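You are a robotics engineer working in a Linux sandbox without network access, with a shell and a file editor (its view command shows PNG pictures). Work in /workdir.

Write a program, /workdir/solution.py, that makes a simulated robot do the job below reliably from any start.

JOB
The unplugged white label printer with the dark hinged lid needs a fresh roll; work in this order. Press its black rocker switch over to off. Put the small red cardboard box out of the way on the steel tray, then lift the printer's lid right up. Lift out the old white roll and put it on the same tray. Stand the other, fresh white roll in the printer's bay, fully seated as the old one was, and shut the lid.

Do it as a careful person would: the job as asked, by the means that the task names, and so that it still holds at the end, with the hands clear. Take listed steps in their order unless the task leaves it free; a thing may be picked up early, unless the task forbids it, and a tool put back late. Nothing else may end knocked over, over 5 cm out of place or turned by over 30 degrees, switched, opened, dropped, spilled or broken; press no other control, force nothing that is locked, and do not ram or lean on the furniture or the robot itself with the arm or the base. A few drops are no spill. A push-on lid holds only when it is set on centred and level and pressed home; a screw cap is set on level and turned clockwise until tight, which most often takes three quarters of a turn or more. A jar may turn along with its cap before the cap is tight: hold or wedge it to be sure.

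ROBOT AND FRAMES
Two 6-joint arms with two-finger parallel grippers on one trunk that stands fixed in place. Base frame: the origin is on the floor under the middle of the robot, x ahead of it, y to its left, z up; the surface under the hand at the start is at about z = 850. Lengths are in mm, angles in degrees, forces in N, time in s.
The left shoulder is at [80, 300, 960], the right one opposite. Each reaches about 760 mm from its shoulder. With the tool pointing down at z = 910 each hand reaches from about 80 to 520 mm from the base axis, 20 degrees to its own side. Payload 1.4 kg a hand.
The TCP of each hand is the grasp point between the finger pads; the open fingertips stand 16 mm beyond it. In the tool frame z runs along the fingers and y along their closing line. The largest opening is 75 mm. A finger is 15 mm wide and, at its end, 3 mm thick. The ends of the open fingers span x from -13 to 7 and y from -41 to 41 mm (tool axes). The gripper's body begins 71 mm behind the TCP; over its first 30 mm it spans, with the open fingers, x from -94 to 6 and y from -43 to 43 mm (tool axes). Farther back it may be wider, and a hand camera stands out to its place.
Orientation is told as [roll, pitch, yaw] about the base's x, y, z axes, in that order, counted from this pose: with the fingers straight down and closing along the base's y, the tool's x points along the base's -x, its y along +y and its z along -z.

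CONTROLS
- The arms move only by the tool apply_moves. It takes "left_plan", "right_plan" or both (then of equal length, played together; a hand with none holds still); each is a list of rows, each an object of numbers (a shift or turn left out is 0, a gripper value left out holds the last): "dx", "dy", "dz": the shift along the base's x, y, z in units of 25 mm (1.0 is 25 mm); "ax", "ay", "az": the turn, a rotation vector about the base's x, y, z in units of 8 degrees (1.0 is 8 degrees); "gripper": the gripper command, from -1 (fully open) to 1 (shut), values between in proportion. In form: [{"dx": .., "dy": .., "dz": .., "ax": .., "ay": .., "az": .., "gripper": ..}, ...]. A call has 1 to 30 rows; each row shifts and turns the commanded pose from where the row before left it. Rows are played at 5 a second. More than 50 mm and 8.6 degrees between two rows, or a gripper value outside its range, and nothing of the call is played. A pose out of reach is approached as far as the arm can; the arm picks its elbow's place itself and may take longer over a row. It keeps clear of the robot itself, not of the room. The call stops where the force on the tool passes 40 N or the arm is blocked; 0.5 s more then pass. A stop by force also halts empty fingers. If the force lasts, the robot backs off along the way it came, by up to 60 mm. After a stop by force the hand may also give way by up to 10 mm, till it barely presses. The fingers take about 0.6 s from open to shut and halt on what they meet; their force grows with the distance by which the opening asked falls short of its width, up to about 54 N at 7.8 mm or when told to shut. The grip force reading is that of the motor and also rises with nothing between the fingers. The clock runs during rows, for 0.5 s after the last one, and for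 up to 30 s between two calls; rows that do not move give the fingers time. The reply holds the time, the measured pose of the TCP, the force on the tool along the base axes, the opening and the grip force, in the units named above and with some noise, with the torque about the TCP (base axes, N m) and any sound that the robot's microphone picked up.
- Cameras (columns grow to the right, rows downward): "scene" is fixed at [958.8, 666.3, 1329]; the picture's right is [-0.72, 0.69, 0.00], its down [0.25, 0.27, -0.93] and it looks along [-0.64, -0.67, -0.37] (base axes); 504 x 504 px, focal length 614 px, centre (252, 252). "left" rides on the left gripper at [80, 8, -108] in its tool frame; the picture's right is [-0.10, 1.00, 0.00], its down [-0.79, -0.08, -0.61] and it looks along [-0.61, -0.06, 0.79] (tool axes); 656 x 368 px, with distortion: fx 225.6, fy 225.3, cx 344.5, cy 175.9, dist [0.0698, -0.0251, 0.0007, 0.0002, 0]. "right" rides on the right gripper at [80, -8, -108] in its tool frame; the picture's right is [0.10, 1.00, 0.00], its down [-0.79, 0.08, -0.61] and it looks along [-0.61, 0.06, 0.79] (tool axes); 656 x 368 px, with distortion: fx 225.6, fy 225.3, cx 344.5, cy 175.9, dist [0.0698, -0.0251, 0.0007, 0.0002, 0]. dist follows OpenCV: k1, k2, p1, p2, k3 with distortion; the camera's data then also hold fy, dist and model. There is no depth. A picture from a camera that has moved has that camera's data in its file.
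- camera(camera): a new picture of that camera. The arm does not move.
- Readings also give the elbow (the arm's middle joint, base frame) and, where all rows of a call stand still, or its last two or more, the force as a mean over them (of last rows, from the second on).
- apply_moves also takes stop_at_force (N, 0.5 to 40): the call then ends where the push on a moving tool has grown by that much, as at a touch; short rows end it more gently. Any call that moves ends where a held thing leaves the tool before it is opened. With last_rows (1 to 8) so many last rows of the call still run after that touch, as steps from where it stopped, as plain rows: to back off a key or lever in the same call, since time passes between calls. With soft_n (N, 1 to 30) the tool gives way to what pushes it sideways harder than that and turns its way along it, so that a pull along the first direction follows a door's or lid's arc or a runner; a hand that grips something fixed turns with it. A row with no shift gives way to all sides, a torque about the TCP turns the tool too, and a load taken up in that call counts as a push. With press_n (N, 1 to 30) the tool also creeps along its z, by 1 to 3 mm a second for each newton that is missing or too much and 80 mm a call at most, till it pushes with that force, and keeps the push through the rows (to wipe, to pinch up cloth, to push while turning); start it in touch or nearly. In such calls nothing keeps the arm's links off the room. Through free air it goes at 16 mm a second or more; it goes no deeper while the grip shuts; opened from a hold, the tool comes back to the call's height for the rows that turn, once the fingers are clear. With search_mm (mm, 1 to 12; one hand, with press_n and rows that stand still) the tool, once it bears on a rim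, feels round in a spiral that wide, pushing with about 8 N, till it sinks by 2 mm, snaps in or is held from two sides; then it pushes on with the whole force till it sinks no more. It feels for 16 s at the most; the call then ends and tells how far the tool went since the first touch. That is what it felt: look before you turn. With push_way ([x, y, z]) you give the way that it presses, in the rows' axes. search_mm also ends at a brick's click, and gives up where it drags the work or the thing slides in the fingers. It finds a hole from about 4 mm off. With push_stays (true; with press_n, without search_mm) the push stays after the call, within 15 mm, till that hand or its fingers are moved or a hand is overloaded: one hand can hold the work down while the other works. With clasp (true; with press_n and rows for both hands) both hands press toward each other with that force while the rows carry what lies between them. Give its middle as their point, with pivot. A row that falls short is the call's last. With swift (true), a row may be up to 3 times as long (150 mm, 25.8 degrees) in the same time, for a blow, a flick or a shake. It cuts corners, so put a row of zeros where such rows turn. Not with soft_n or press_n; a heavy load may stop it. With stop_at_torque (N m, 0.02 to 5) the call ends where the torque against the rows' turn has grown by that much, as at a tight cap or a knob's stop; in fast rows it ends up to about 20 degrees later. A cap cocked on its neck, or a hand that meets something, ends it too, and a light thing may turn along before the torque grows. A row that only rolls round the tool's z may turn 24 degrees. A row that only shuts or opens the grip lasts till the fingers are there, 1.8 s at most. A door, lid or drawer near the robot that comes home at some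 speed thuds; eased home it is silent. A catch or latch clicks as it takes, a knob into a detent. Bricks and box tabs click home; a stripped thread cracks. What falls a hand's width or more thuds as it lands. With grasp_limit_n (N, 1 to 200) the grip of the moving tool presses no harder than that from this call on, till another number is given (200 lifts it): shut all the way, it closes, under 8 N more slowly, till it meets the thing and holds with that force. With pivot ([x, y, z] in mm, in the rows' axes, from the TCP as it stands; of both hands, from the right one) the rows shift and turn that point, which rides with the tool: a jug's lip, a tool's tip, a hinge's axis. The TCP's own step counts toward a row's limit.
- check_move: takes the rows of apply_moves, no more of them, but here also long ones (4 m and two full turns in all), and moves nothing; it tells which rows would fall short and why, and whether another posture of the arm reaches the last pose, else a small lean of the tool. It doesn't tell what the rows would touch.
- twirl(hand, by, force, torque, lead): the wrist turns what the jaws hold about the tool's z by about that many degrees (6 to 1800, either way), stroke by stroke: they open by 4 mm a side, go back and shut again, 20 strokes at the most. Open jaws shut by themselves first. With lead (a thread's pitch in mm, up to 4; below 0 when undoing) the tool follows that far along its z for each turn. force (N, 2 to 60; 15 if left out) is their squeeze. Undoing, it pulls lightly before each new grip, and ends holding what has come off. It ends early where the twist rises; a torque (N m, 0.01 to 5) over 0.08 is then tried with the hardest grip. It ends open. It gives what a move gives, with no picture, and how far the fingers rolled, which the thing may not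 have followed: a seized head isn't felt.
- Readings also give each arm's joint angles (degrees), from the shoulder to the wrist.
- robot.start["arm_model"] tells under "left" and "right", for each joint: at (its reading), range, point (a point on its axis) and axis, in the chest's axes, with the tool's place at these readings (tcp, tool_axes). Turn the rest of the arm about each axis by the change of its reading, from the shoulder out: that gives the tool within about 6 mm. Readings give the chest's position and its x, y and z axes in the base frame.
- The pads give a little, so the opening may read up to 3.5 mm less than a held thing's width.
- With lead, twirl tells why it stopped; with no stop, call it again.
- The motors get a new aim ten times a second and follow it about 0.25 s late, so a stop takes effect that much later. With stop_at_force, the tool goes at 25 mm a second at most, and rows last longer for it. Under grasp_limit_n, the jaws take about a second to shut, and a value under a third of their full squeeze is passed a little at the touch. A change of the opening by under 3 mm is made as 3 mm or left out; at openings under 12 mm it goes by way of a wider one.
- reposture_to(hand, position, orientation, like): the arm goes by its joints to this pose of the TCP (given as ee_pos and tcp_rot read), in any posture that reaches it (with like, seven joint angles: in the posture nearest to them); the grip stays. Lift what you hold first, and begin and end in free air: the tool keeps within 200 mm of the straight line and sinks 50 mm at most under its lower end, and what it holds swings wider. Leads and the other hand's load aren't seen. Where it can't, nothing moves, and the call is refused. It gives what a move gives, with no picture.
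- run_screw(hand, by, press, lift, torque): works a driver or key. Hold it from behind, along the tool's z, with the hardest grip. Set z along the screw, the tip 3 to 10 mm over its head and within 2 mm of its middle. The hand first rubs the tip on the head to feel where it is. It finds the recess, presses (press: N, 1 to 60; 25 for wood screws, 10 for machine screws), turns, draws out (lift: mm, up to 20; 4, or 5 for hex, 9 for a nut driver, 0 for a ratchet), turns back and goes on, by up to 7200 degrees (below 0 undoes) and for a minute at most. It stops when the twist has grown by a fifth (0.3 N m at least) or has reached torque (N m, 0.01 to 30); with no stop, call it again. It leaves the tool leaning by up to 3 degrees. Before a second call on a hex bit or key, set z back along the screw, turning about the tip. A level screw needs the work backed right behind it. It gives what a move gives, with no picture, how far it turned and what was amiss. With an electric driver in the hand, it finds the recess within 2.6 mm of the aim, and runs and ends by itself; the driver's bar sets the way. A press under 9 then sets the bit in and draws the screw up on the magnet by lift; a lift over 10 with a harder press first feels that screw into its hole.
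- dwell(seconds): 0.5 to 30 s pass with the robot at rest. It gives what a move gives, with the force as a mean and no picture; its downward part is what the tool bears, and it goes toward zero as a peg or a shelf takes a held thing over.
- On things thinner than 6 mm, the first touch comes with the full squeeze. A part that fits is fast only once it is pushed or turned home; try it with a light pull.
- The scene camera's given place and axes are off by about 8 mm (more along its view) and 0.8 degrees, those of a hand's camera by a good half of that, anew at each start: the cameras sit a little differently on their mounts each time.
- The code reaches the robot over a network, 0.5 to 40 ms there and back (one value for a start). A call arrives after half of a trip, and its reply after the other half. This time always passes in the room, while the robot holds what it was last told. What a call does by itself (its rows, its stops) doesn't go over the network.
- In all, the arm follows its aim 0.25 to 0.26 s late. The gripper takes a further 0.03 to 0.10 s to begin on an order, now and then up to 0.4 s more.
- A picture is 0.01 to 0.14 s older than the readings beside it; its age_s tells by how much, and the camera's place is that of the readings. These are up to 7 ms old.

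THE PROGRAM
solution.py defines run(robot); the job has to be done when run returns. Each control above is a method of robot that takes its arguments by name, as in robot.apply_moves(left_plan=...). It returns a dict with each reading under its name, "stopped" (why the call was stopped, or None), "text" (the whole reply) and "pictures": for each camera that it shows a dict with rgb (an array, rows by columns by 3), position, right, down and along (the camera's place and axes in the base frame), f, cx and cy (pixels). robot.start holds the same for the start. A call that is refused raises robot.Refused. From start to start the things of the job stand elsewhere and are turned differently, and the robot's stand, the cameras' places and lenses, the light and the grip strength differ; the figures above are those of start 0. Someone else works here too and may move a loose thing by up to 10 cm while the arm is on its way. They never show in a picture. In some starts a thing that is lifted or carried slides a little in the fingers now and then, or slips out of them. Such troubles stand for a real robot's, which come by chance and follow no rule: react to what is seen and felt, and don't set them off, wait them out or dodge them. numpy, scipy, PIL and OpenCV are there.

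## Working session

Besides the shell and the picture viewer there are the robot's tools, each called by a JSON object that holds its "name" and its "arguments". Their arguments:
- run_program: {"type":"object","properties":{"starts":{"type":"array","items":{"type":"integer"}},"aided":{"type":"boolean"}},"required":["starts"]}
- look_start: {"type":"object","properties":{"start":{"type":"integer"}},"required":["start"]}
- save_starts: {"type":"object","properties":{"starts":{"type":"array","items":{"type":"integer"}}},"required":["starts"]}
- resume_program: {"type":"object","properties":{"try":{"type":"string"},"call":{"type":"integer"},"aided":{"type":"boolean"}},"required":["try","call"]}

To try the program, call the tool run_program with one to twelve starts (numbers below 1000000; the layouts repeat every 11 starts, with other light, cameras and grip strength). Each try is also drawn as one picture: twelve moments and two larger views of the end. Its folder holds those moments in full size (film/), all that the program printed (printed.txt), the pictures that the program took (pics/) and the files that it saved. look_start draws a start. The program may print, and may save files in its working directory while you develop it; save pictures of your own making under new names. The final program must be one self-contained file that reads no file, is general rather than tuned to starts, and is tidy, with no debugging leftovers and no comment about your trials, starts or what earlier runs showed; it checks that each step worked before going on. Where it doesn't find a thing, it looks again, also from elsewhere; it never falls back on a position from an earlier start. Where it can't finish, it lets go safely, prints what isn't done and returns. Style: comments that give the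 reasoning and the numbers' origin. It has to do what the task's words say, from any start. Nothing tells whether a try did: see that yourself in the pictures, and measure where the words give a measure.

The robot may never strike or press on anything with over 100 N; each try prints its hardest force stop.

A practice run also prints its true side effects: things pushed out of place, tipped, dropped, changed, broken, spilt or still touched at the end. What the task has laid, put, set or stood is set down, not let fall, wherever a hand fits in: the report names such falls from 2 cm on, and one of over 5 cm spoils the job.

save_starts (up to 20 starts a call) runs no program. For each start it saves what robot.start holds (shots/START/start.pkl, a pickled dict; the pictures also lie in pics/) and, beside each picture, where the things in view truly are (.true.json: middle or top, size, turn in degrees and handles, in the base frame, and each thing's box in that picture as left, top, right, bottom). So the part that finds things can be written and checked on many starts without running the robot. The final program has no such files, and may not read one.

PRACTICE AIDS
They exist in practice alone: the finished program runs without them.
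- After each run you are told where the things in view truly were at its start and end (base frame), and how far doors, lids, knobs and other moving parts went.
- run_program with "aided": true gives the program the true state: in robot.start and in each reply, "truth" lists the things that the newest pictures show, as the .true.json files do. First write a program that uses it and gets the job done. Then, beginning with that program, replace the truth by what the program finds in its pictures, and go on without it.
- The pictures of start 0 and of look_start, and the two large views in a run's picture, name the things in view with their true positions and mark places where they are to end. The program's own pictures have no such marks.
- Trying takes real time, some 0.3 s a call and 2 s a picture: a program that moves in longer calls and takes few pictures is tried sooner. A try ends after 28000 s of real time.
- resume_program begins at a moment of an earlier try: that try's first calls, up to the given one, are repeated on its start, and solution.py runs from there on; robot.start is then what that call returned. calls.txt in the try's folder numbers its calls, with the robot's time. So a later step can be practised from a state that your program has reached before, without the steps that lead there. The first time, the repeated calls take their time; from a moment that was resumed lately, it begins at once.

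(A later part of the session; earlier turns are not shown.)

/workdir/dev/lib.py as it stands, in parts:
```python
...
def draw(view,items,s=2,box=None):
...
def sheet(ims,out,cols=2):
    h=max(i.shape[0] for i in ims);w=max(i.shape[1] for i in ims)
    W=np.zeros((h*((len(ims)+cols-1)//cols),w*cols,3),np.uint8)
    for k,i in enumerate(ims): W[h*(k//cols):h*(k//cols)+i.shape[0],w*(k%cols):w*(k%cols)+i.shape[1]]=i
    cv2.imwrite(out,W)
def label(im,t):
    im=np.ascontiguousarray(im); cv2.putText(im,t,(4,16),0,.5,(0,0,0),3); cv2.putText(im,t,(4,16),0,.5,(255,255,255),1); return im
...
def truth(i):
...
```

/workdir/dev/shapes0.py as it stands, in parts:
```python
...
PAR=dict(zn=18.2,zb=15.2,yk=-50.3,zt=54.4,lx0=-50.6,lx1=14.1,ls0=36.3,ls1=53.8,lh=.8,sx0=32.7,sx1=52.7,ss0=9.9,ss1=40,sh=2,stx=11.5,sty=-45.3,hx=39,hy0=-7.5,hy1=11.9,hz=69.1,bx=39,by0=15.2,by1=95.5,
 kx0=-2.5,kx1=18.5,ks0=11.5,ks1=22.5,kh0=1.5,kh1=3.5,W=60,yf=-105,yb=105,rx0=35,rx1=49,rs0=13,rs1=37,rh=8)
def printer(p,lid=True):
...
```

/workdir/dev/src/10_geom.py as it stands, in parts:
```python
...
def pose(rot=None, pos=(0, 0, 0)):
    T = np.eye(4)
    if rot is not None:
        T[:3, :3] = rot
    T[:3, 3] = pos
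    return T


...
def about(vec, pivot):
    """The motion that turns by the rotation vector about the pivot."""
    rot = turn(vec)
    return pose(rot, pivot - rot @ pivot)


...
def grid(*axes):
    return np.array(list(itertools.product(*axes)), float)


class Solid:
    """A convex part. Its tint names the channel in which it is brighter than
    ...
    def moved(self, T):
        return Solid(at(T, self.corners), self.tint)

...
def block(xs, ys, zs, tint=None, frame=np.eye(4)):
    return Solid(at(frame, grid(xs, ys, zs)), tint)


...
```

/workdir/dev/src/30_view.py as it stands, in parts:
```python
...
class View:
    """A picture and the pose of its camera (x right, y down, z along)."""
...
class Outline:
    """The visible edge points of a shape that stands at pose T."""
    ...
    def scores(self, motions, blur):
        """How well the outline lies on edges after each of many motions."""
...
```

```bash
cd /workdir/dev && cat lib.py shapes0.py refine.py t1.py t2.py t4.py kin.py base.py e2.py
```

```text
import glob,pickle,json,os,sys
for _f in sorted(glob.glob('/workdir/dev/src/*.py')): exec(compile(open(_f).read(),_f,'exec'))
np.set_printoptions(precision=1,suppress=True,linewidth=200)
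def draw(view,items,s=2,box=None):
    im=cv2.resize((255*(view.rgb[...,::-1]/255)**.7).astype(np.uint8),None,fx=s,fy=s,interpolation=cv2.INTER_CUBIC)
    for c in cv2.findContours(1-view.open,cv2.RETR_LIST,cv2.CHAIN_APPROX_SIMPLE)[0]: cv2.polylines(im,[(c*s).astype(np.int32)],True,(255,255,0),1)
    for shape,T in items:
        o=Outline(view,shape,T)
        if not len(o.points): continue
        off,st=o.edges(2)
        for p,a,b in zip(o.pixels,off,st):
            cv2.circle(im,tuple(np.rint(((p+.5)*s-.5)*16).astype(int).tolist()),16,(0,160,0) if abs(a)<1.2 and b>.4 else (255,0,255),-1,cv2.LINE_AA,4)
    if box is not None: im=im[int(box[1]*s):int(box[3]*s),int(box[0]*s):int(box[2]*s)]
    return im
def sheet(ims,out,cols=2):
    h=max(i.shape[0] for i in ims);w=max(i.shape[1] for i in ims)
    W=np.zeros((h*((len(ims)+cols-1)//cols),w*cols,3),np.uint8)
    for k,i in enumerate(ims): W[h*(k//cols):h*(k//cols)+i.shape[0],w*(k%cols):w*(k%cols)+i.shape[1]]=i
    cv2.imwrite(out,W)
def label(im,t):
    im=np.ascontiguousarray(im); cv2.putText(im,t,(4,16),0,.5,(0,0,0),3); cv2.putText(im,t,(4,16),0,.5,(255,255,255),1); return im
def load_pic(path):
    p=json.load(open(path[:-4]+'.json')); p['rgb']=cv2.imread(path)[...,::-1].copy(); return p
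def truth(i):
    seen={}
    for j in sorted(map(int,os.listdir('/workdir/shots'))):
        if j%11==i%11:
            for c in ['scene','left','right']:
                for t in json.load(open(f'/workdir/shots/{j}/pics/000_{c}.true.json'))['things']:
                    n=t['name']
                    if n=='label roll': n='old' if t['centre'][2]>900 else 'fresh'
                    seen.setdefault(n,t)
    l=seen['label printer lid']['centre']
    seen['P']=level((l[0],l[1]-53,850))
    return seen
from lib import *
PAR=dict(zn=18.2,zb=15.2,yk=-50.3,zt=54.4,lx0=-50.6,lx1=14.1,ls0=36.3,ls1=53.8,lh=.8,sx0=32.7,sx1=52.7,ss0=9.9,ss1=40,sh=2,stx=11.5,sty=-45.3,hx=39,hy0=-7.5,hy1=11.9,hz=69.1,bx=39,by0=15.2,by1=95.5,
 kx0=-2.5,kx1=18.5,ks0=11.5,ks1=22.5,kh0=1.5,kh1=3.5,W=60,yf=-105,yb=105,rx0=35,rx1=49,rs0=13,rs1=37,rh=8)
def printer(p,lid=True):
    g=type('P',(),p)
    ang=np.degrees(np.arctan2(g.zt-g.zn,g.yk-g.yf))
    F=pose(turn(X*ang),(0,g.yf,g.zn))
    out=[Solid([(x,y,z) for x in(-g.W,g.W) for y,z in((g.yf,g.zb),(g.yf,g.zn),(g.yk,g.zt),(g.yb,g.zt),(g.yb,g.zb))],'white'),
      block((g.lx0,g.lx1),(g.ls0,g.ls1),(0,g.lh),'dark',F),
      Solid(at(F,np.r_[grid((g.sx0,g.sx1),(g.ss0,g.ss1),(0,g.sh)),grid((g.rx0,g.rx1),(g.rs1,),(g.rh,)),grid((g.rx0,g.rx1),(g.rs0,),(g.rh-3,))]),'dark'),
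      block((g.kx0,g.kx1),(g.ks0,g.ks1),(g.kh0,g.kh1),'blue',F),
      block((-g.stx,g.stx),(g.sty,g.hy0+1),(g.zt,g.zt+.5),'dark'),
      block((-g.hx,g.hx),(g.hy0,g.hy1),(g.zt,g.hz),'blue'),
      block((-g.bx,g.bx),(g.by0,g.by1),(g.zt,80),'dark')]
    if lid: out+=[block((-46,46),(10,103),(79,126)),block((-25,25),(-5,11),(96,103))]
    return out
from lib import *
def weights(shape,T,o):
    """express outline points as a mix of corners"""
    C=np.vstack([p.corners for p in shape]); loc=at(inv(T),o.points)
    E=[];k=0
    for p in shape:
        if p.tint: E.append(np.unique(np.sort(p.edges[:,2:],1),axis=0)+k)
        k+=len(p.corners)
    E=np.vstack(E); a=C[E[:,0]]; d=C[E[:,1]]-a
    t=np.clip(((loc[:,None]-a)*d).sum(-1)/(d*d).sum(-1),0,1)
    dist=norm(a+t[...,None]*d-loc[:,None],axis=-1); j=dist.argmin(1)
    return E[j],t[np.arange(len(j)),j]
def joint(par,free,items,sig,rounds=4,psig=3,reach=2.5):
    """items: dict(view,make(par)->shape,T,prior,pivot,group)"""
    par=dict(par); p0=dict(par)
    for rd in range(rounds):
        groups=sorted({it['group'] for it in items},key=str); n=len(free); N=n+6*len(groups)
        H=np.zeros((N,N)); b=np.zeros(N); rms=[]
        cache={}
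        for it in items:
            key=it.get('key')
            if key not in cache:
                sh=it['make'](par); C=np.vstack([p.corners for p in sh])
                cache[key]=sh,[(np.vstack([p.corners for p in it['make']({**par,k:par[k]+.01})])-C)/.01 for k in free]
            sh,dC=cache[key]; v=it['view']; T=it['T']
            o=Outline(v,sh,T,2.5)
            if len(o.points)<5: continue
            off,st=o.edges(reach); E,t=weights(sh,T,o)
            c=at(T,at(inv(it['prior']),it['pivot']))
            moves=[(d[E[:,0]]*(1-t[:,None])+d[E[:,1]]*t[:,None])@T[:3,:3].T for d in dC]+[np.cross(np.radians(a),o.points-c) for a in(X,Y,Z)]+[X,Y,Z]
            J=np.stack([((v.project(o.points+.05*m)-o.pixels)*o.normals).sum(1)/.05 for m in moves],1)
            w=st/(1+(off/1.2)**2)**2
            idx=np.r_[np.arange(n),n+6*groups.index(it['group'])+np.arange(6)]
            H[np.ix_(idx,idx)]+=J.T@(J*w[:,None]); b[idx]+=J.T@(w*off); rms.append(np.sqrt((w*off**2).sum()/w.sum()))
        for g,G in enumerate(groups):
            it=[i for i in items if i['group']==G][0]
            c=at(it['T'],at(inv(it['prior']),it['pivot'])); m=np.r_[gap(it['prior'],it['T'])[1],c-it['pivot']]
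            idx=n+6*g+np.arange(6); s=1/np.square(it.get('sig',sig)); H[idx,idx]+=s; b[idx]-=s*m
        for i,k in enumerate(free): H[i,i]+=1/psig**2; b[i]-=(par[k]-p0[k])/psig**2
        d=np.linalg.solve(H,b)
        for i,k in enumerate(free): par[k]+=d[i]
        for it in items:
            s=d[n+6*groups.index(it['group']):][:6]; c=at(it['T'],at(inv(it['prior']),it['pivot']))
            it['T']=shift(s[3:])@about(s[:3],c)@it['T']
        print('rms',np.mean(rms).round(3))
    sd=np.sqrt(np.diag(inv(H)))
    print({k:round(float(v),1) for k,v in par.items()}); print({k:round(float(s),2) for k,s in zip(free,sd)})
    return par
from shapes0 import *
import time
L=pickle.load(open('../runs/004_start3/log.pkl','rb'))
P=level((520,-90,850)); sh=printer(PAR); ims=[]
for n,r in L:
    for c,p in r['pictures'].items():
        if n=='start' and c!='scene': continue
        t0=time.time()
        v=View(p); eye=at(v.pose)
        o=Outline(v,sh,P,7)
        g=grid(np.arange(-7,7.1,1),np.arange(-7,7.1,1),np.arange(-6,6.1,2))@v.pose[:3,:3].T*(1 if c!='scene' else .35)
        M=np.array([about(w,eye) for w in g]); sc=o.scores(M,2.5)
        f=Fit(v,sh,M[sc.argmax()]@P,[4,4,4,10,10,10],eye,P)
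        v.pose=P@inv(f.pose)@v.pose
        print(n,c,round(sc.max(),2),round(f.match,2),round(f.count),*gap(v.given,v.pose),round(time.time()-t0,2))
        if c!='scene': ims.append(label(draw(v,[(sh,P)],1.5,(0,0,656,260)),n))
sheet(ims[:10],'../pics/m.png');sheet(ims[10:],'../pics/m2.png')
from refine import *
R0=np.diag([-1.,1,-1])
def toolpose(r,h): return pose(Rotation.from_euler('xyz',r[h+'_tcp_rot'],degrees=True).as_matrix()@R0,r[h+'_ee_pos'])
FP=dict(xa0=-3,xa1=3,t0=2,xb0=-14,xb1=4,t1=5.5,xc0=-35,xc1=5,t2=20,yi=1,zb=-6,ya=0,yb=0)
def fingers(p,w):
    g=type('P',(),p); out=[]
    for s in(1,-1):
        a=grid((g.xa0,g.xa1),(g.ya,g.t0),(16,)); b=grid((g.xb0,g.xb1),(g.yb,g.t1),(g.zb,)); c=grid((g.xc0,g.xc1),(g.yi,g.t2),(-40,))
        for P in (np.r_[a,b],np.r_[b,c]): out.append(Solid((P+[0,w/2,0])*[1,s,1],'dark'))
        out.append(Solid((grid((-30,8),(-1,g.t1-1.5),(g.zb-1,g.zb+1))+[0,w/2,0])*[1,s,1]) if 0 else Solid((np.r_[b*[1,1,0]+[0,0,g.zb-1],b*[1,1,0]+[0,0,g.zb+1]]+[0,w/2,0])*[1,s,1]+np.tile(grid((-.5,.5),(-.5*s,.5*s),(0,)),(2,1))))
    out.append(block((-90,9),(-70,70),(-70,-38)))
    return out
items=[];mounts={'left':[],'right':[]}
def add(r,h,g):
    v=View(r['pictures'][h]); M=inv(toolpose(r,h))@v.given; mounts[h].append(M); w=r[h+'_gripper_width']
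    w=75 if w>74 else w
    items.append(dict(view=v,h=h,make=lambda p,w=w:fingers(p,w),key=w,T=np.eye(4),prior=np.eye(4),group=(g,h),w=w))
for i in sorted(map(int,os.listdir('../shots'))):
    s=pickle.load(open(f'../shots/{i}/start.pkl','rb'))
    for h in('left','right'): add(s,h,i)
for n,r in pickle.load(open('../runs/004_start3/log.pkl','rb'))[1:]:
    for h in r['pictures']:
        if h!='scene': add(r,h,3)
MT={h:pose(Rotation.from_matrix([m[:3,:3] for m in M]).mean().as_matrix(),np.mean([m[:3,3] for m in M],0)) for h,M in mounts.items()}
with np.printoptions(precision=4): print(MT)
done={}
for it in items:
    v=it['view']; v.pose=MT[it['h']]; it['pivot']=at(v.pose)
    if it['group'] not in done:
        sh=fingers(FP,it['w']); o=Outline(v,sh,np.eye(4)); a=np.arange(-10,10.1,1.25); M=np.array([shift(g) for g in grid(a,a,a)])
        f=Fit(v,sh,M[o.scores(M,2).argmax()],[.4,.4,.4,4,4,4],at(v.pose),np.eye(4)); done[it['group']]=f.pose
    it['T']=done[it['group']]
par=joint(FP,list(FP),items,[.3,.3,.3,2.6,2.6,2.6],rounds=10,psig=5,reach=4)
par=joint(par,list(FP),items,[.3,.3,.3,2.6,2.6,2.6],rounds=5,psig=5)
for h in MT:
    D=np.array([np.r_[gap(it['prior'],it['T'])[1],at(it['T'],it['pivot'])-it['pivot']] for it in items[:62] if it['h']==h]); print(h,D.mean(0),D.std(0),abs(D).max(0))
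sheet([draw(it['view'],[(fingers(par,it['w']),it['T'])],3,(190,120,490,250)) for it in items[:6]+items[62:68]],'../pics/m.png')
from lib import *
R0=np.diag([-1.,1,-1])
def toolpose(r,h): return pose(Rotation.from_euler('xyz',r[h+'_tcp_rot'],degrees=True).as_matrix()@R0,r[h+'_ee_pos'])
def ik(hand,T,g):
    s=1 if hand=='left' else -1
    x,y,z=T[:3,:3].T; p=T[:3,3]
    P5=p-g[0]*z-g[1]*x
    d=P5[:2]-np.array([60,300*s]); az=np.arctan2(d[1],d[0])
    e=np.array([np.cos(az),np.sin(az),0]); n=np.array([-np.sin(az),np.cos(az),0])
    side=np.arcsin(np.clip(z@n,-1,1))
    pitch=np.arctan2(z@e,z[2])%(2*np.pi)
    r=np.hypot(*d)-20-g[2]*np.sin(pitch); h=P5[2]-960-g[2]*np.cos(pitch)
    L=np.hypot(r,h); a,b=264,g[3]
    el=np.arccos(np.clip((L*L-a*a-b*b)/(2*a*b),-1,1))
    q2=np.arctan2(r,h)-np.arctan2(b*np.sin(el),a+b*np.cos(el))
    q3=el+np.radians(g[4]); q4=pitch-q2-q3
    x0=e*np.cos(pitch)-Z*np.sin(pitch)
    roll=np.arctan2(np.cross(x0,x)@z,x0@x)
    return np.degrees([-s*az,q2,q3,q4,np.pi/2+s*side,-s*roll])
D={i:pickle.load(open(f'../runs/005_start{i}/mov.pkl','rb')) for i in(1,2,4)}
A=[(h,toolpose(r,h),np.delete(r[h+'_joint angles'],2)) for M in D.values() for h,_,_,r,_ in M]
A=[a for a in A if a[2][2]>40]
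f=least_squares(lambda g:np.concatenate([ik(h,T,g)-q for h,T,q in A]),[166.5,43.5,73.9,252.3,13.77]); g=f.x
print(g.round(3).tolist(),f.fun.reshape(-1,6).std(0).round(3).tolist(),f.fun.reshape(-1,6).mean(0).round(3).tolist())
np.set_printoptions(precision=2)
for i,M in D.items():
    prev=None; print(i)
    for h,R,p,r,tag in M:
        q=np.delete(r[h+'_joint angles'],2); qc=ik(h,pose(R,p),g)
        if tag in('s','m') and (i==1 or tag=='m'): print(tag,'cmd',qc-pc,'moved',q-prev,'preload',qc-q,'perr',np.round(r[h+'_ee_pos']-p,1),r[h+'_contact_force'])
        prev=q;pc=qc
import numpy as np, pickle
from scipy.spatial.transform import Rotation as Rot
np.set_printoptions(precision=2,suppress=True,linewidth=200)
def fk(model,chest,q):
    R=np.eye(3); t=np.zeros(3)
    for i in range(7):
        ax=np.array(model['axis'][i],float)
        if not ax.any(): continue
        ax/=np.linalg.norm(ax)
        Ri=Rot.from_rotvec(ax*np.radians(q[i]-model['at'][i])).as_matrix()
        p=np.array(model['point'][i])
        t=t+R@(p-Ri@p); R=R@Ri
    return R@np.array(model['tool_axes']).T, R@np.array(model['tcp'])+t+chest
if __name__=='__main__':
    s=pickle.load(open('../shots/0/start.pkl','rb'))
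    for h in ('left','right'):
        m=s['arm_model'][h]
        P=np.array(m['point']);A=np.array(m['axis'])
        print(h,'upper',np.linalg.norm(P[3]-P[1]),'fore',np.linalg.norm(P[4]-P[3]))
        for q in ([0,0,0,90,90,90,0],[0,0,0,90,0,90,0],[0,90,0,2,0,90,0],[10,0,0,90,90,90,0],[0,0,0,90,90,100,0],[0,0,0,90,90,90,10]):
            R,p=fk(m,np.array([0,0,960.]),q); print(q,p,R.T.ravel())
        d=P[4]-P[3]; print('fore angle from vertical',np.degrees(np.arctan2(d[0],d[2])),m['at'][1]+m['at'][3])
        d=P[3]-P[1]; print('upper angle from vertical',np.degrees(np.arctan2(d[0],d[2])),m['at'][1])
        print(P[5]-P[4],P[6]-P[4],np.array(m['tcp'])-P[4])
def ik(hand,R,p):
    s=1 if hand=='left' else -1
    x,y,z=R.T
    P5=p-166.5*z-43.5*x
    d=P5[:2]-np.array([60,300*s]); az=np.arctan2(d[1],d[0])
    e=np.array([np.cos(az),np.sin(az),0]); n=np.array([-np.sin(az),np.cos(az),0])
    side=np.arcsin(np.clip(z@n,-1,1))
    pitch=np.arctan2(z@e,z[2]) # from up
    if pitch<0: pitch+=2*np.pi
    r=np.hypot(*d)-20-73.9*np.sin(pitch); h=P5[2]-960-73.9*np.cos(pitch)
    L=np.hypot(r,h); a,b=264,252.3
    c=(L*L-a*a-b*b)/(2*a*b)
    el=np.arccos(np.clip(c,-1,1))
    q2=np.arctan2(r,h)-np.arctan2(b*np.sin(el),a+b*np.cos(el))
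    q3=el+np.radians(13.77); q4=pitch-q2-q3
    x0=e*np.cos(pitch)-np.array([0,0,1])*np.sin(pitch)
    roll=np.arctan2(np.cross(x0,x)@z,x0@x)
    return np.degrees([-s*az,q2,q3,q4,np.pi/2+s*side,-s*roll]),L
def tool(az,tilt,roll=0):
    R0=np.diag([-1.,1,-1])
    return (Rot.from_euler('z',az,degrees=True)*Rot.from_euler('y',-tilt,degrees=True)).as_matrix()@R0@Rot.from_euler('z',roll,degrees=True).as_matrix()
def margin(hand,R,p):
    q,L=ik(hand,R,np.array(p,float))
    return 516.3-L, min(88-abs(q[3]),88-abs(q[4]-90),118-abs(q[5]),118-q[1])
import numpy as np, pickle
from scipy.spatial.transform import Rotation as Rot
np.set_printoptions(precision=1,suppress=True,linewidth=200)
R0=np.diag([-1.,1,-1])
def tool(az,tilt,roll=0):
    return (Rot.from_euler('z',az,degrees=True)*Rot.from_euler('y',-tilt,degrees=True)).as_matrix()@R0@Rot.from_euler('z',roll,degrees=True).as_matrix()
def rv(R): return Rot.from_matrix(R).as_rotvec(degrees=True)
def mat(v): return Rot.from_rotvec(v,degrees=True).as_matrix()
LOG=[]
class Arm:
    def __init__(s,robot,hand):
        s.robot=robot; s.hand=hand; s.take(robot.start); s.cR,s.cp=s.R.copy(),s.p.copy()
    def take(s,r):
        s.r=r; h=s.hand
        s.p=np.array(r[h+'_ee_pos'],float); s.R=Rot.from_euler('xyz',r[h+'_tcp_rot'],degrees=True).as_matrix()@R0
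        s.f=np.array(r[h+'_contact_force']); s.w=r[h+'_gripper_width']
    def rows(s,rows,tag='',**kw):
        r=s.robot.apply_moves(**{s.hand+'_plan':rows},**kw); s.take(r)
        if r['stopped'] or 'out of reach' in r['text']: print(tag,r['text'])
        return r
    def go(s,R,p,step=25,astep=6,grip=None,tag='',hold=0,**kw):
        p=np.array(p,float); d=p-s.cp; w=rv(R@s.cR.T)
        n=int(max(1,np.ceil(np.linalg.norm(d)/step),np.ceil(np.linalg.norm(w)/astep)))
        row=dict(zip(('dx','dy','dz','ax','ay','az'),map(float,np.r_[d/n/25,w/n/8])))
        if grip is not None: row['gripper']=grip
        s.cR,s.cp=R,p
        rows=[row]*n+[{'dx':0.}]*hold
        while rows:
            r=s.rows(rows[:30],tag,**kw); rows=rows[30:]
        return r
    def snap(s,name,cam=None):
        r=s.robot.camera(camera=cam or s.hand)
        LOG.append((name,{**s.r,**r}))
        return r
def save():
    pickle.dump(LOG,open('log.pkl','wb'))
MOV=[]
def run(robot):
    T={t['name']:t for t in robot.start['truth']}
    P=np.array(T['label printer lid']['centre'])-[0,53,109]
    a=Arm(robot,'right'); l=Arm(robot,'left')
    LOG.append(('start',dict(robot.start)))
    def go(h,*k,**kw):
        h.go(*k,**kw); MOV.append((h.hand,h.cR.copy(),h.cp.copy(),{k:v for k,v in h.r.items() if k not in('truth','pictures','text')},kw.get('tag')))
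    go(a,tool(0,15),a.p+[-20,0,150]); go(l,tool(0,15),l.p+[0,0,150]); a.snap('up'); l.snap('lup'); a.snap('scene','scene')
    views=[(30,25,0,[-60,-130,200]),(45,30,0,[0,-100,110]),(70,35,0,[20,-100,100]),(10,30,0,[10,-110,100]),(10,35,0,[-60,-80,180]),(30,50,-80,[-90,-80,150]),(30,70,-85,[-70,-60,130]),(30,50,0,[-70,-60,130]),(20,50,70,[-70,-70,150]),(10,45,0,[-90,30,180]),(5,45,0,[-110,30,110]),(5,35,0,[-130,0,190]),(40,45,0,[-90,-40,150]),(10,20,0,[-130,-100,200])]
    for i,(az,t,ro,d) in enumerate(views):
        go(a,tool(az,t,ro),P+d,tag=f'v{i}',hold=1,grip=[-1,0.3,1][i%3])
        a.snap(f'v{i}')
    rng=np.random.default_rng(0)
    p=P+[-60,-80,160]; R=tool(25,40)
    go(a,R,p)
    for ax in range(3):
        for k in [1]*5+[-1]*9+[1]*4:
            p=p+np.eye(3)[ax]*2.5*k; go(a,R,p,tag='s')
    for i in range(14):
        go(a,R,p+rng.normal(0,15,3),step=4,tag='m')
    go(a,tool(0,15),[350,-300,1020])
    for i,(az,t,ro,d) in enumerate([(-30,25,0,[-80,200,200]),(-40,42,0,[-70,130,200]),(-10,45,0,[-100,80,190]),(10,40,0,[-140,20,170]),(-20,45,60,[-120,80,170]),(-20,45,-60,[-120,80,170]),(-70,42,0,[-40,170,200]),(-20,20,0,[-100,250,200])]):
        go(l,tool(az,t,ro),P+d,tag=f'l{i}',hold=1,grip=[-1,0.3,1][i%3])
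        l.snap(f'l{i}')
    save(); pickle.dump(MOV,open('mov.pkl','wb'))
```

View /workdir/start0/pics/000_scene.png

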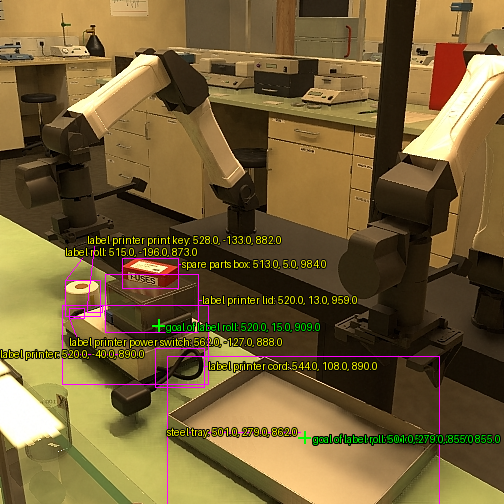

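```bash
cd /workdir/dev && ls ../runs/005_start1/pics | head -60; cat ../shots/0/pics/000_scene.true.json | head -c 3500; python3 - <<'E'
from lib import *
for i in range(11):
    t=truth(i); P=at(t['P'])
    print(i,P,[ (k,np.array(v.get('centre',v.get('top')))-P,v.get('turn')) for k,v in t.items() if k in('old','fresh') or 'tray' in k or 'box' in k])
E
```

```text
000_left.json
000_left.png
000_right.json
000_right.png
000_scene.json
000_scene.png
003_right.json
003_right.png
004_left.json
004_left.png
005_scene.json
005_scene.png
007_right.json
007_right.png
009_right.json
009_right.png
012_right.json
012_right.png
014_right.json
014_right.png
016_right.json
016_right.png
019_right.json
019_right.png
021_right.json
021_right.png
024_right.json
024_right.png
026_right.json
026_right.png
029_right.json
029_right.png
031_right.json
031_right.png
033_right.json
033_right.png
036_right.json
036_right.png
038_right.json
038_right.png
123_left.json
123_left.png
125_left.json
125_left.png
128_left.json
128_left.png
130_left.json
130_left.png
132_left.json
132_left.png
135_left.json
135_left.png
137_left.json
137_left.png
140_left.json
140_left.png
{"time_s": 0.0, "things": [{"name": "label printer power switch", "centre": [562.0, -127.0, 888.0], "handles": [[562.0, -136.0, 884.0]], "moves": "turns", "axis": [1.0, 0.0, 0.0], "pivot": [562.0, -126.0, 887.0], "now": 7.0, "shut_open": [-7.0, 7.0], "box": [69, 308, 84, 318]}, {"name": "spare parts box", "centre": [513.0, 5.0, 984.0], "size": [70.0, 35.0, 18.0], "yaw": 111.0, "tilt": 0, "foot_top_z": [975.0, 993.0], "box": [122, 258, 178, 288]}, {"name": "steel tray", "centre": [501.0, 279.0, 862.0], "size": [180.0, 260.0, 25.0], "yaw": -175.0, "tilt": 0, "foot_top_z": [850.0, 875.0], "box": [167, 356, 439, 504]}, {"name": "label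 printer lid", "centre": [520.0, 13.0, 959.0], "handles": [[520.0, -38.0, 950.0]], "moves": "turns", "axis": [-1.0, 0.0, 0.0], "pivot": [520.0, 63.0, 932.0], "now": -0.0, "shut_open": [0.0, 100.0], "box": [105, 274, 198, 332]}, {"name": "label roll", "centre": [515.0, -196.0, 873.0], "size": [54.0, 54.0, 46.0], "yaw": -174.0, "tilt": 0, "foot_top_z": [850.0, 896.0], "box": [65, 280, 100, 316]}, {"name": "label roll bay", "top": [520.0, 15.0, 909.0], "size": [68.0, 68.0], "yaw": 0.0}, {"name": "label printer print key", "centre": [528.0, -133.0, 882.0], "handles": [[528.0, -134.0, 884.0]], "moves": "slides", "axis": [0.0, 0.54, -0.84], "now": -0.0, "shut_open": [0.0, 3.0], "box": [87, 305, 102, 312]}, {"name": "label printer", "centre": [520.0, -40.0, 890.0], "size": [120.0, 210.0, 80.0], "yaw": 0.0, "tilt": 0, "foot_top_z": [850.0, 930.0], "box": [62, 305, 208, 384]}, {"name": "label printer cord", "centre": [544.0, 108.0, 890.0], "corners": [[590.0, 109.0, 883.0], [530.0, 135.0, 902.0], [529.0, 109.0, 911.0], [550.0, 66.0, 874.0]], "top_z": 916.0, "box": [155, 348, 204, 387]}, {"name": "green-capped vial", "centre": [706.0, -328.0, 869.0], "size": [12.0, 12.0, 33.0], "yaw": -99.0, "tilt": 0, "foot_top_z": [853.0, 886.0]}, {"name": "yellow-capped vial", "centre": [706.0, -356.0, 869.0], "size": [12.0, 12.0, 33.0], "yaw": -86.0, "tilt": 0, "foot_top_z": [853.0, 886.0]}, {"name": "red vial rack", "centre": [720.0, -300.0, 858.0], "size": [152.0, 68.0, 16.0], "yaw": -90.0, "tilt": 0, "foot_top_z": [850.0, 866.0]}, {"name": "label drawer", "centre": [674.0, -240.0, 721.0], "handles": [[402.0, -240.0, 748.0]], "moves": "slides", "axis": [-1.0, 0.0, 0.0], "now": 0.0, "shut_open": [0.0, 458.0]}, {"name": "crimp-top vial", "centre": [706.0, -128.0, 869.0], "size": [12.0, 12.0, 33.0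], "yaw": -90.0, "tilt": 0, "foot_top_z": [853.0, 886.0]}, {"name": "white-capped microtube", "centre": [706.0, -478.0, 873.0], "size": [12.0, 12.0, 40.0], "yaw": -103.0, "tilt": 0, "foot_top_z": [853.0, 893.0]}, {"name": "crimp-top vial", "centre": [706.0, -100.0, 869.0], "size": [12.0, 12.0, 33.0], "yaw": -90.0, "tilt": 0, "foot_top_z": [853.0, 886.0]}]}0 [520. -40. 850.] [('spare parts box', array([ -7.,  45., 134.]), None), ('steel tray', array([-19., 319.,  12.]), None), ('fresh', array([  -5., -156.,   23.]), None), ('old', array([-6., 52., 82.]), None)]
1 [470. -90. 850.] [('spare parts box', array([ -1.,  63., 134.]), None), ('steel tray', array([  6., 343.,  12.]), None), ('fresh', array([ 112., -215.,   23.]), None), ('old', array([ 0., 55., 82.]), None)]
2 [ 520. -140.  850.] [('spare parts box', array([-16.,  44., 134.]), None), ('steel tray', array([-52., 300.,  12.]), None), ('fresh', array([  73., -159.,   23.]), None)]
3 [520. -90. 850.] [('spare parts box', array([ 10.,  62., 134.]), None), ('steel tray', array([-11., 340.,  12.]), None), ('fresh', array([  37., -193.,   23.]), None)]
4 [ 520. -140.  850.] [('spare parts box', array([ 23.,  40., 134.]), None), ('steel tray', array([  0., 320.,  12.]), None), ('fresh', array([  57., -194.,   23.]), None)]
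5 [ 520. -140.  850.] [('spare parts box', array([  0.,  67., 134.]), None), ('steel tray', array([-18., 319.,  12.]), None), ('fresh', array([  47., -188.,   23.]), None)]
6 [570. -90. 850.] [('spare parts box', array([ 12.,  70., 134.]), None), ('steel tray', array([-15., 297.,  12.]), None), ('fresh', array([  16., -183.,   23.]), None)]
7 [470. -40. 850.] [('spare parts box', array([ 15.,  66., 134.]), None), ('steel tray', array([-17., 306.,  12.]), None), ('old', array([ 4., 63., 82.]), None), ('fresh', array([  68., -228.,   23.]), None)]
8 [470. -40. 850.] [('spare parts box', array([-16.,  50., 134.]), None), ('steel tray', array([ 12., 338.,  12.]), None), ('fresh', array([  85., -155.,   23.]), None), ('old', array([ 4., 59., 82.]), None)]
9 [520. -90. 850.] [('spare parts box', array([ 22.,  60., 134.]), None), ('steel tray', array([  0., 320.,  12.]), None), ('fresh', array([  95., -253.,   23.]), None)]
10 [520. -40. 850.] [('spare parts box', array([ 10.,  56., 134.]), None), ('steel tray', array([-38., 345.,  12.]), None), ('old', array([-7., 59., 82.]), None), ('fresh', array([ 117., -134.,   23.]), None)]
```

```bash
cd /workdir/dev && cat > t5.py <<'E'
from shapes0 import *
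from refine import joint
import time
R0=np.diag([-1.,1,-1])
def toolpose(r,h): return pose(Rotation.from_euler('xyz',r[h+'_tcp_rot'],degrees=True).as_matrix()@R0,r[h+'_ee_pos'])
def fingers(w):
    out=[]
    for s in(1,-1):
        a=grid((-5,6.7),(-.4,2.2),(14,)); b=grid((-27.4,8.1),(-.4,6.2),(-14.4,)); c=grid((-35,8.1),(-1.1,17.7),(-42,))
        for P in (np.r_[a,b],np.r_[b,c]): out.append(Solid((P+[0,w/2,0])*[1,s,1],'dark'))
        out.append(Solid((np.r_[b+[0,0,-1],b+[0,0,1]]+[0,w/2,0])*[1,s,1]+np.tile(grid((-.5,.5),(-.5*s,.5*s),(0,)),(2,1))))
    out.append(block((-90,9),(-70,70),(-72,-40)))
    return out
if __name__=='__main__':
  sh=printer(PAR); OUT=[]
  for run in ('005_start1','005_start2','005_start4','004_start3'):
    L=pickle.load(open(f'../runs/{run}/log.pkl','rb')); P=truth(int(run[-1]))['P']; ims=[]
    for n,r in L:
        for c,p in r['pictures'].items():
            if c=='scene' or n=='start': continue
            v=View(p); eye=at(v.pose); T=toolpose(r,c)
            v.others=[s.moved(T) for s in fingers(r[c+'_gripper_width'])]
            o=Outline(v,sh,P,7)
            if len(o.points)<15: print(n,'none'); continue
            g=grid(np.arange(-7,7.1,1),np.arange(-7,7.1,1),np.arange(-6,6.1,2))@v.pose[:3,:3].T
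            M=np.array([about(w,eye) for w in g]); sc=o.scores(M,2.5)
            f=Fit(v,sh,M[sc.argmax()]@P,[4,4,4,10,10,10],eye,P)
            OUT.append(dict(run=run,n=n,c=c,pic=p,r={k:x for k,x in r.items() if k not in('pictures','truth')},P=P,T=f.pose,match=f.match,count=f.count))
            v.pose=P@inv(f.pose)@v.pose
            print(run,n,c,round(sc.max(),2),round(f.match,2),round(f.count),*gap(v.given,v.pose))
            ims.append(label(draw(v,[(sh,P)],1,(0,0,656,300)),n))
    sheet(ims,f'../pics/m_{run}.png',3)
  pickle.dump(OUT,open('reg.pkl','wb'))
E
python3 t5.py
```

```text
005_start1 up right 0.91 0.88 160 [-1.8  3.8  6.8] [ 0.8  0.4 -3.3]
005_start1 lup left 0.87 0.86 55 [ 0.  -0.   1.9] [ 0.2 -1.9  1.9]
005_start1 v0 right 0.92 0.97 193 [-4.2  0.7  7.7] [ 0.9  1.6 -3.3]
005_start1 v1 right 0.93 0.8 217 [-6.9 -0.4  7.4] [ 0.6  1.9 -3.3]
005_start1 v2 right 0.99 0.89 237 [-7.  -2.9  7.1] [-0.1  2.4 -2.6]
005_start1 v3 right 0.85 0.71 189 [-3.2  3.7  5.6] [ 1.   0.9 -3.1]
005_start1 v4 right 0.91 0.82 175 [-0.3  2.3  7.9] [ 1.6  2.1 -2.7]
005_start1 v5 right 0.89 0.93 181 [-10.8  -1.6   1.6] [ 0.3  1.7 -2.3]
005_start1 v6 right 0.91 0.85 183 [-8.6 -5.  -4.9] [ 1.5  1.9 -1.5]
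005_start1 v7 right 0.89 0.81 180 [-9.7  0.9  4.1] [ 1.7  1.7 -2.2]
005_start1 v8 right 0.93 0.87 152 [-4.  -4.   5.2] [ 2.8  0.8 -1.7]
005_start1 v9 right 0.86 0.86 124 [-6.7  1.3  2.6] [ 1.9  0.4 -2.2]
005_start1 v10 right 0.84 0.87 180 [-7.  -0.6  2.4] [ 1.9  0.2 -1.8]
005_start1 v11 right 0.91 0.97 177 [-6.2 -0.3  4.5] [ 1.8  0.4 -2.1]
005_start1 v12 right 0.94 0.84 177 [-10.    0.    4.8] [ 1.2  1.9 -2.5]
005_start1 v13 right 0.94 0.91 163 [-2.7  1.9  6.2] [ 1.1  0.8 -2.8]
005_start1 l0 left 0.76 0.83 91 [-1.9 -3.5  4.2] [-1.2 -0.5  2.3]
005_start1 l1 left 0.65 0.78 86 [-6.3 -2.8  4. ] [-1.7 -0.1  2.2]
005_start1 l2 left 0.63 0.74 91 [-5.4 -2.8  5. ] [-3.1 -0.3  1.2]
005_start1 l3 left 0.8 0.89 154 [ -9.8 -11.3   3.1] [-2.4 -1.5  2. ]
005_start1 l4 left 0.67 0.73 96 [-0.9 -9.7  3.5] [-3.   2.2  1.5]
005_start1 l5 left 0.8 0.94 118 [-9.1 -4.6 11.1] [-2.5 -0.4  1.7]
005_start1 l6 left 0.75 0.91 72 [-6.9 -1.7  3.3] [-0.3 -0.3  2.2]
005_start1 l7 left 0.75 0.81 81 [-0.8 -3.4  3.4] [-0.8 -1.   2.1]
005_start2 up right 0.95 0.92 127 [-5.6 -2.7 -0.6] [-0.2  0.2  0.5]
005_start2 lup left 0.83 0.85 40 [ 0.   1.8 -0.9] [-0.2 -2.   0.7]
005_start2 v0 right 0.93 0.94 193 [-5.3 -4.8 -3. ] [-0.6 -0.5 -0. ]
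005_start2 v1 right 0.91 0.79 212 [-4.6 -6.5 -5.9] [-0.6 -1.2 -0.1]
005_start2 v2 right 0.96 0.88 232 [ 1.7 -4.5 -5.9] [-0.7 -1.1  0.8]
005_start2 v3 right 0.89 0.71 195 [-7.6 -3.5 -7.4] [-0.7 -1.   0.1]
005_start2 v4 right 0.92 0.83 179 [-2.3 -1.9 -3.2] [-0.2  0.5  0.3]
005_start2 v5 right 0.95 0.95 198 [0.2 1.8 7.6] [-1.7 -1.6 -0.1]
005_start2 v6 right 0.98 0.73 172 [-0.5 -3.7  8.6] [-0.6 -1.4 -0.5]
005_start2 v7 right 0.94 0.82 185 [-5.  -1.3 -6.3] [-0.6 -1.3  0.1]
005_start2 v8 right 0.94 0.91 164 [-10.6   4.5  -7.6] [ 0.5 -2.   0.6]
005_start2 v9 right 0.89 0.84 120 [-6.7 -0.  -8.3] [ 0.1 -1.3  0.2]
005_start2 v10 right 0.82 0.87 185 [-8.9 -1.5 -7.7] [ 0.3 -1.   0.6]
005_start2 v11 right 0.96 0.9 170 [-7.2 -0.4 -3.9] [ 0.4 -0.2  0.6]
005_start2 v12 right 0.95 0.82 175 [-4.4 -1.5 -6. ] [-0.5 -1.3  0.2]
005_start2 v13 right 0.97 0.9 154 [-4.4 -1.9 -1.6] [0.  0.1 0.6]
005_start2 l0 left 0.77 0.8 83 [-4.6 -3.2  1.2] [-1.6 -1.1  1.3]
005_start2 l1 left 0.68 0.75 79 [-7.4 -3.   1.7] [-2.  -0.9  1.2]
005_start2 l2 left 0.65 0.72 88 [-5.3 -3.7  3.6] [-3.  -0.1  0.4]
005_start2 l3 left 0.84 0.92 157 [ -9.4 -14.6   6.8] [-3.  -1.3  1.2]
005_start2 l4 left 0.74 0.79 109 [-11.5  -0.1  -0. ] [-3.  -0.6  0.6]
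005_start2 l5 left 0.87 0.91 87 [-7.1 -3.5 13.7] [-2.6  0.5  0.3]
005_start2 l6 left 0.71 0.85 56 [-7.5 -0.8 -0.5] [-1.  -1.6  1.3]
005_start2 l7 left 0.79 0.8 66 [-2.1 -1.5  0.4] [-1.3 -1.3  1. ]
005_start4 up right 0.94 0.93 145 [-1.8 -0.1  1.7] [ 1.9  1.3 -2.3]
005_start4 lup left 0.82 0.83 39 [2.8 0.6 0.7] [-1.3  0.7  2. ]
005_start4 v0 right 0.94 0.94 191 [-5.6 -2.1  0.9] [ 1.4  1.9 -2.3]
005_start4 v1 right 0.95 0.79 215 [-6.7 -2.9 -0.4] [ 0.6  1.9 -2.3]
005_start4 v2 right 0.99 0.87 230 [-3.9 -5.6 -1.8] [ 0.3  2.3 -1.5]
005_start4 v3 right 0.91 0.72 200 [-5.5 -0.2 -2.2] [ 1.7  1.  -1.9]
005_start4 v4 right 0.92 0.83 178 [-0.4  0.4  1. ] [ 2.   2.6 -1.5]
005_start4 v5 right 0.95 0.93 186 [-4.2 -2.9 -0.5] [-0.4  1.4 -1.9]
005_start4 v6 right 0.93 0.82 188 [-0.9 -7.8 -3.6] [ 1.   1.7 -1.2]
005_start4 v7 right 0.93 0.79 180 [-7.9 -0.4 -3.3] [ 1.8  1.7 -0.9]
005_start4 v8 right 0.95 0.9 162 [-4.5 -0.1  1.7] [ 3.4  0.2 -0.5]
005_start4 v9 right 0.89 0.86 130 [-7.   0.6 -4.9] [ 2.2  0.8 -1. ]
005_start4 v10 right 0.87 0.86 180 [-8.  -1.8 -6.2] [ 2.3  0.5 -0.5]
005_start4 v11 right 0.95 0.95 173 [-5.6 -0.  -0.5] [ 2.3  1.5 -1.1]
005_start4 v12 right 0.94 0.82 174 [-8.3 -1.1 -3.2] [ 1.3  1.8 -1.2]
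005_start4 v13 right 0.94 0.95 163 [-4.1  1.   1. ] [ 1.8  1.5 -1.8]
005_start4 l0 left 0.8 0.81 81 [4.1 2.1 4.3] [-0.5  2.1  1.5]
005_start4 l1 left 0.73 0.8 89 [4.7 3.6 1.7] [-0.7  2.6  0.9]
005_start4 l2 left 0.77 0.77 105 [1.9 0.5 3. ] [0.4 1.3 1.2]
005_start4 l3 left 0.9 0.88 157 [ 1.4 -3.1  0.8] [0.9 0.5 2.1]
005_start4 l4 left 0.78 0.78 98 [ 0.5  2.2 -2.6] [-0.7  2.4  0.4]
005_start4 l5 left 0.91 0.81 77 [1.  1.1 4.2] [0.7 2.1 1.7]
005_start4 l6 left 0.79 0.89 68 [-4.4  1.9  0.3] [-0.8  2.1  1.3]
005_start4 l7 left 0.85 0.82 67 [3.9 1.9 2.6] [-0.7  1.6  1.5]
004_start3 up right 0.87 0.87 112 [ 3.5 -1.5  3.7] [0.4 2.9 1.1]
004_start3 lup left 0.8 0.84 47 [ 4.9 -0.5 -3.7] [0.6 1.3 1.8]
004_start3 v0 right 0.93 0.92 191 [ 3.6 -4.4  3.3] [-0.6  2.9  1. ]
004_start3 v1 right 0.94 0.89 212 [ 4.7 -2.9  3.8] [-0.6  3.   1. ]
004_start3 v2 right 0.89 0.79 221 [ 3.8 -4.1  0.5] [-0.7  2.5  0.9]
004_start3 v3 right 0.97 0.8 213 [ 4.5 -1.2  1.5] [-0.9  2.2  1.5]
004_start3 v4 right 0.82 0.73 207 [ 4.1 -5.   1.7] [-1.3  3.2  1.1]
004_start3 v5 right 0.88 0.78 159 [ 2.9 -6.5 -1.8] [-0.9  2.7  1.2]
004_start3 v6 right 0.82 0.71 51 [ 3.2 -6.8 -0.3] [-2.2  2.3  1. ]
004_start3 v7 right 0.86 0.88 156 [  4.  -10.5  -1.3] [-2.5  2.8  1.7]
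004_start3 v8 right 0.81 0.85 194 [  3.  -10.9  -1.9] [-2.7  2.6  1.7]
004_start3 v9 right 0.86 0.95 170 [ 3.2 -8.3  1.3] [-2.3  3.   1.9]
004_start3 v10 right 0.94 0.9 188 [ 4.4 -4.6  3.1] [-0.6  3.2  1.4]
004_start3 l0 left 0.83 0.83 88 [ 8.  -3.5 -4.1] [1.  1.6 1.7]
004_start3 l1 left 0.69 0.86 51 [ 2.1 -5.4  0.8] [2.  0.8 1.9]
004_start3 l2 left 0.72 0.69 92 [-1.7 -4.6 -0.5] [1.9 0.  2.7]
004_start3 l3 left 0.75 0.87 65 [ 8.6  0.5 -4.1] [0.4 1.3 1.4]
```

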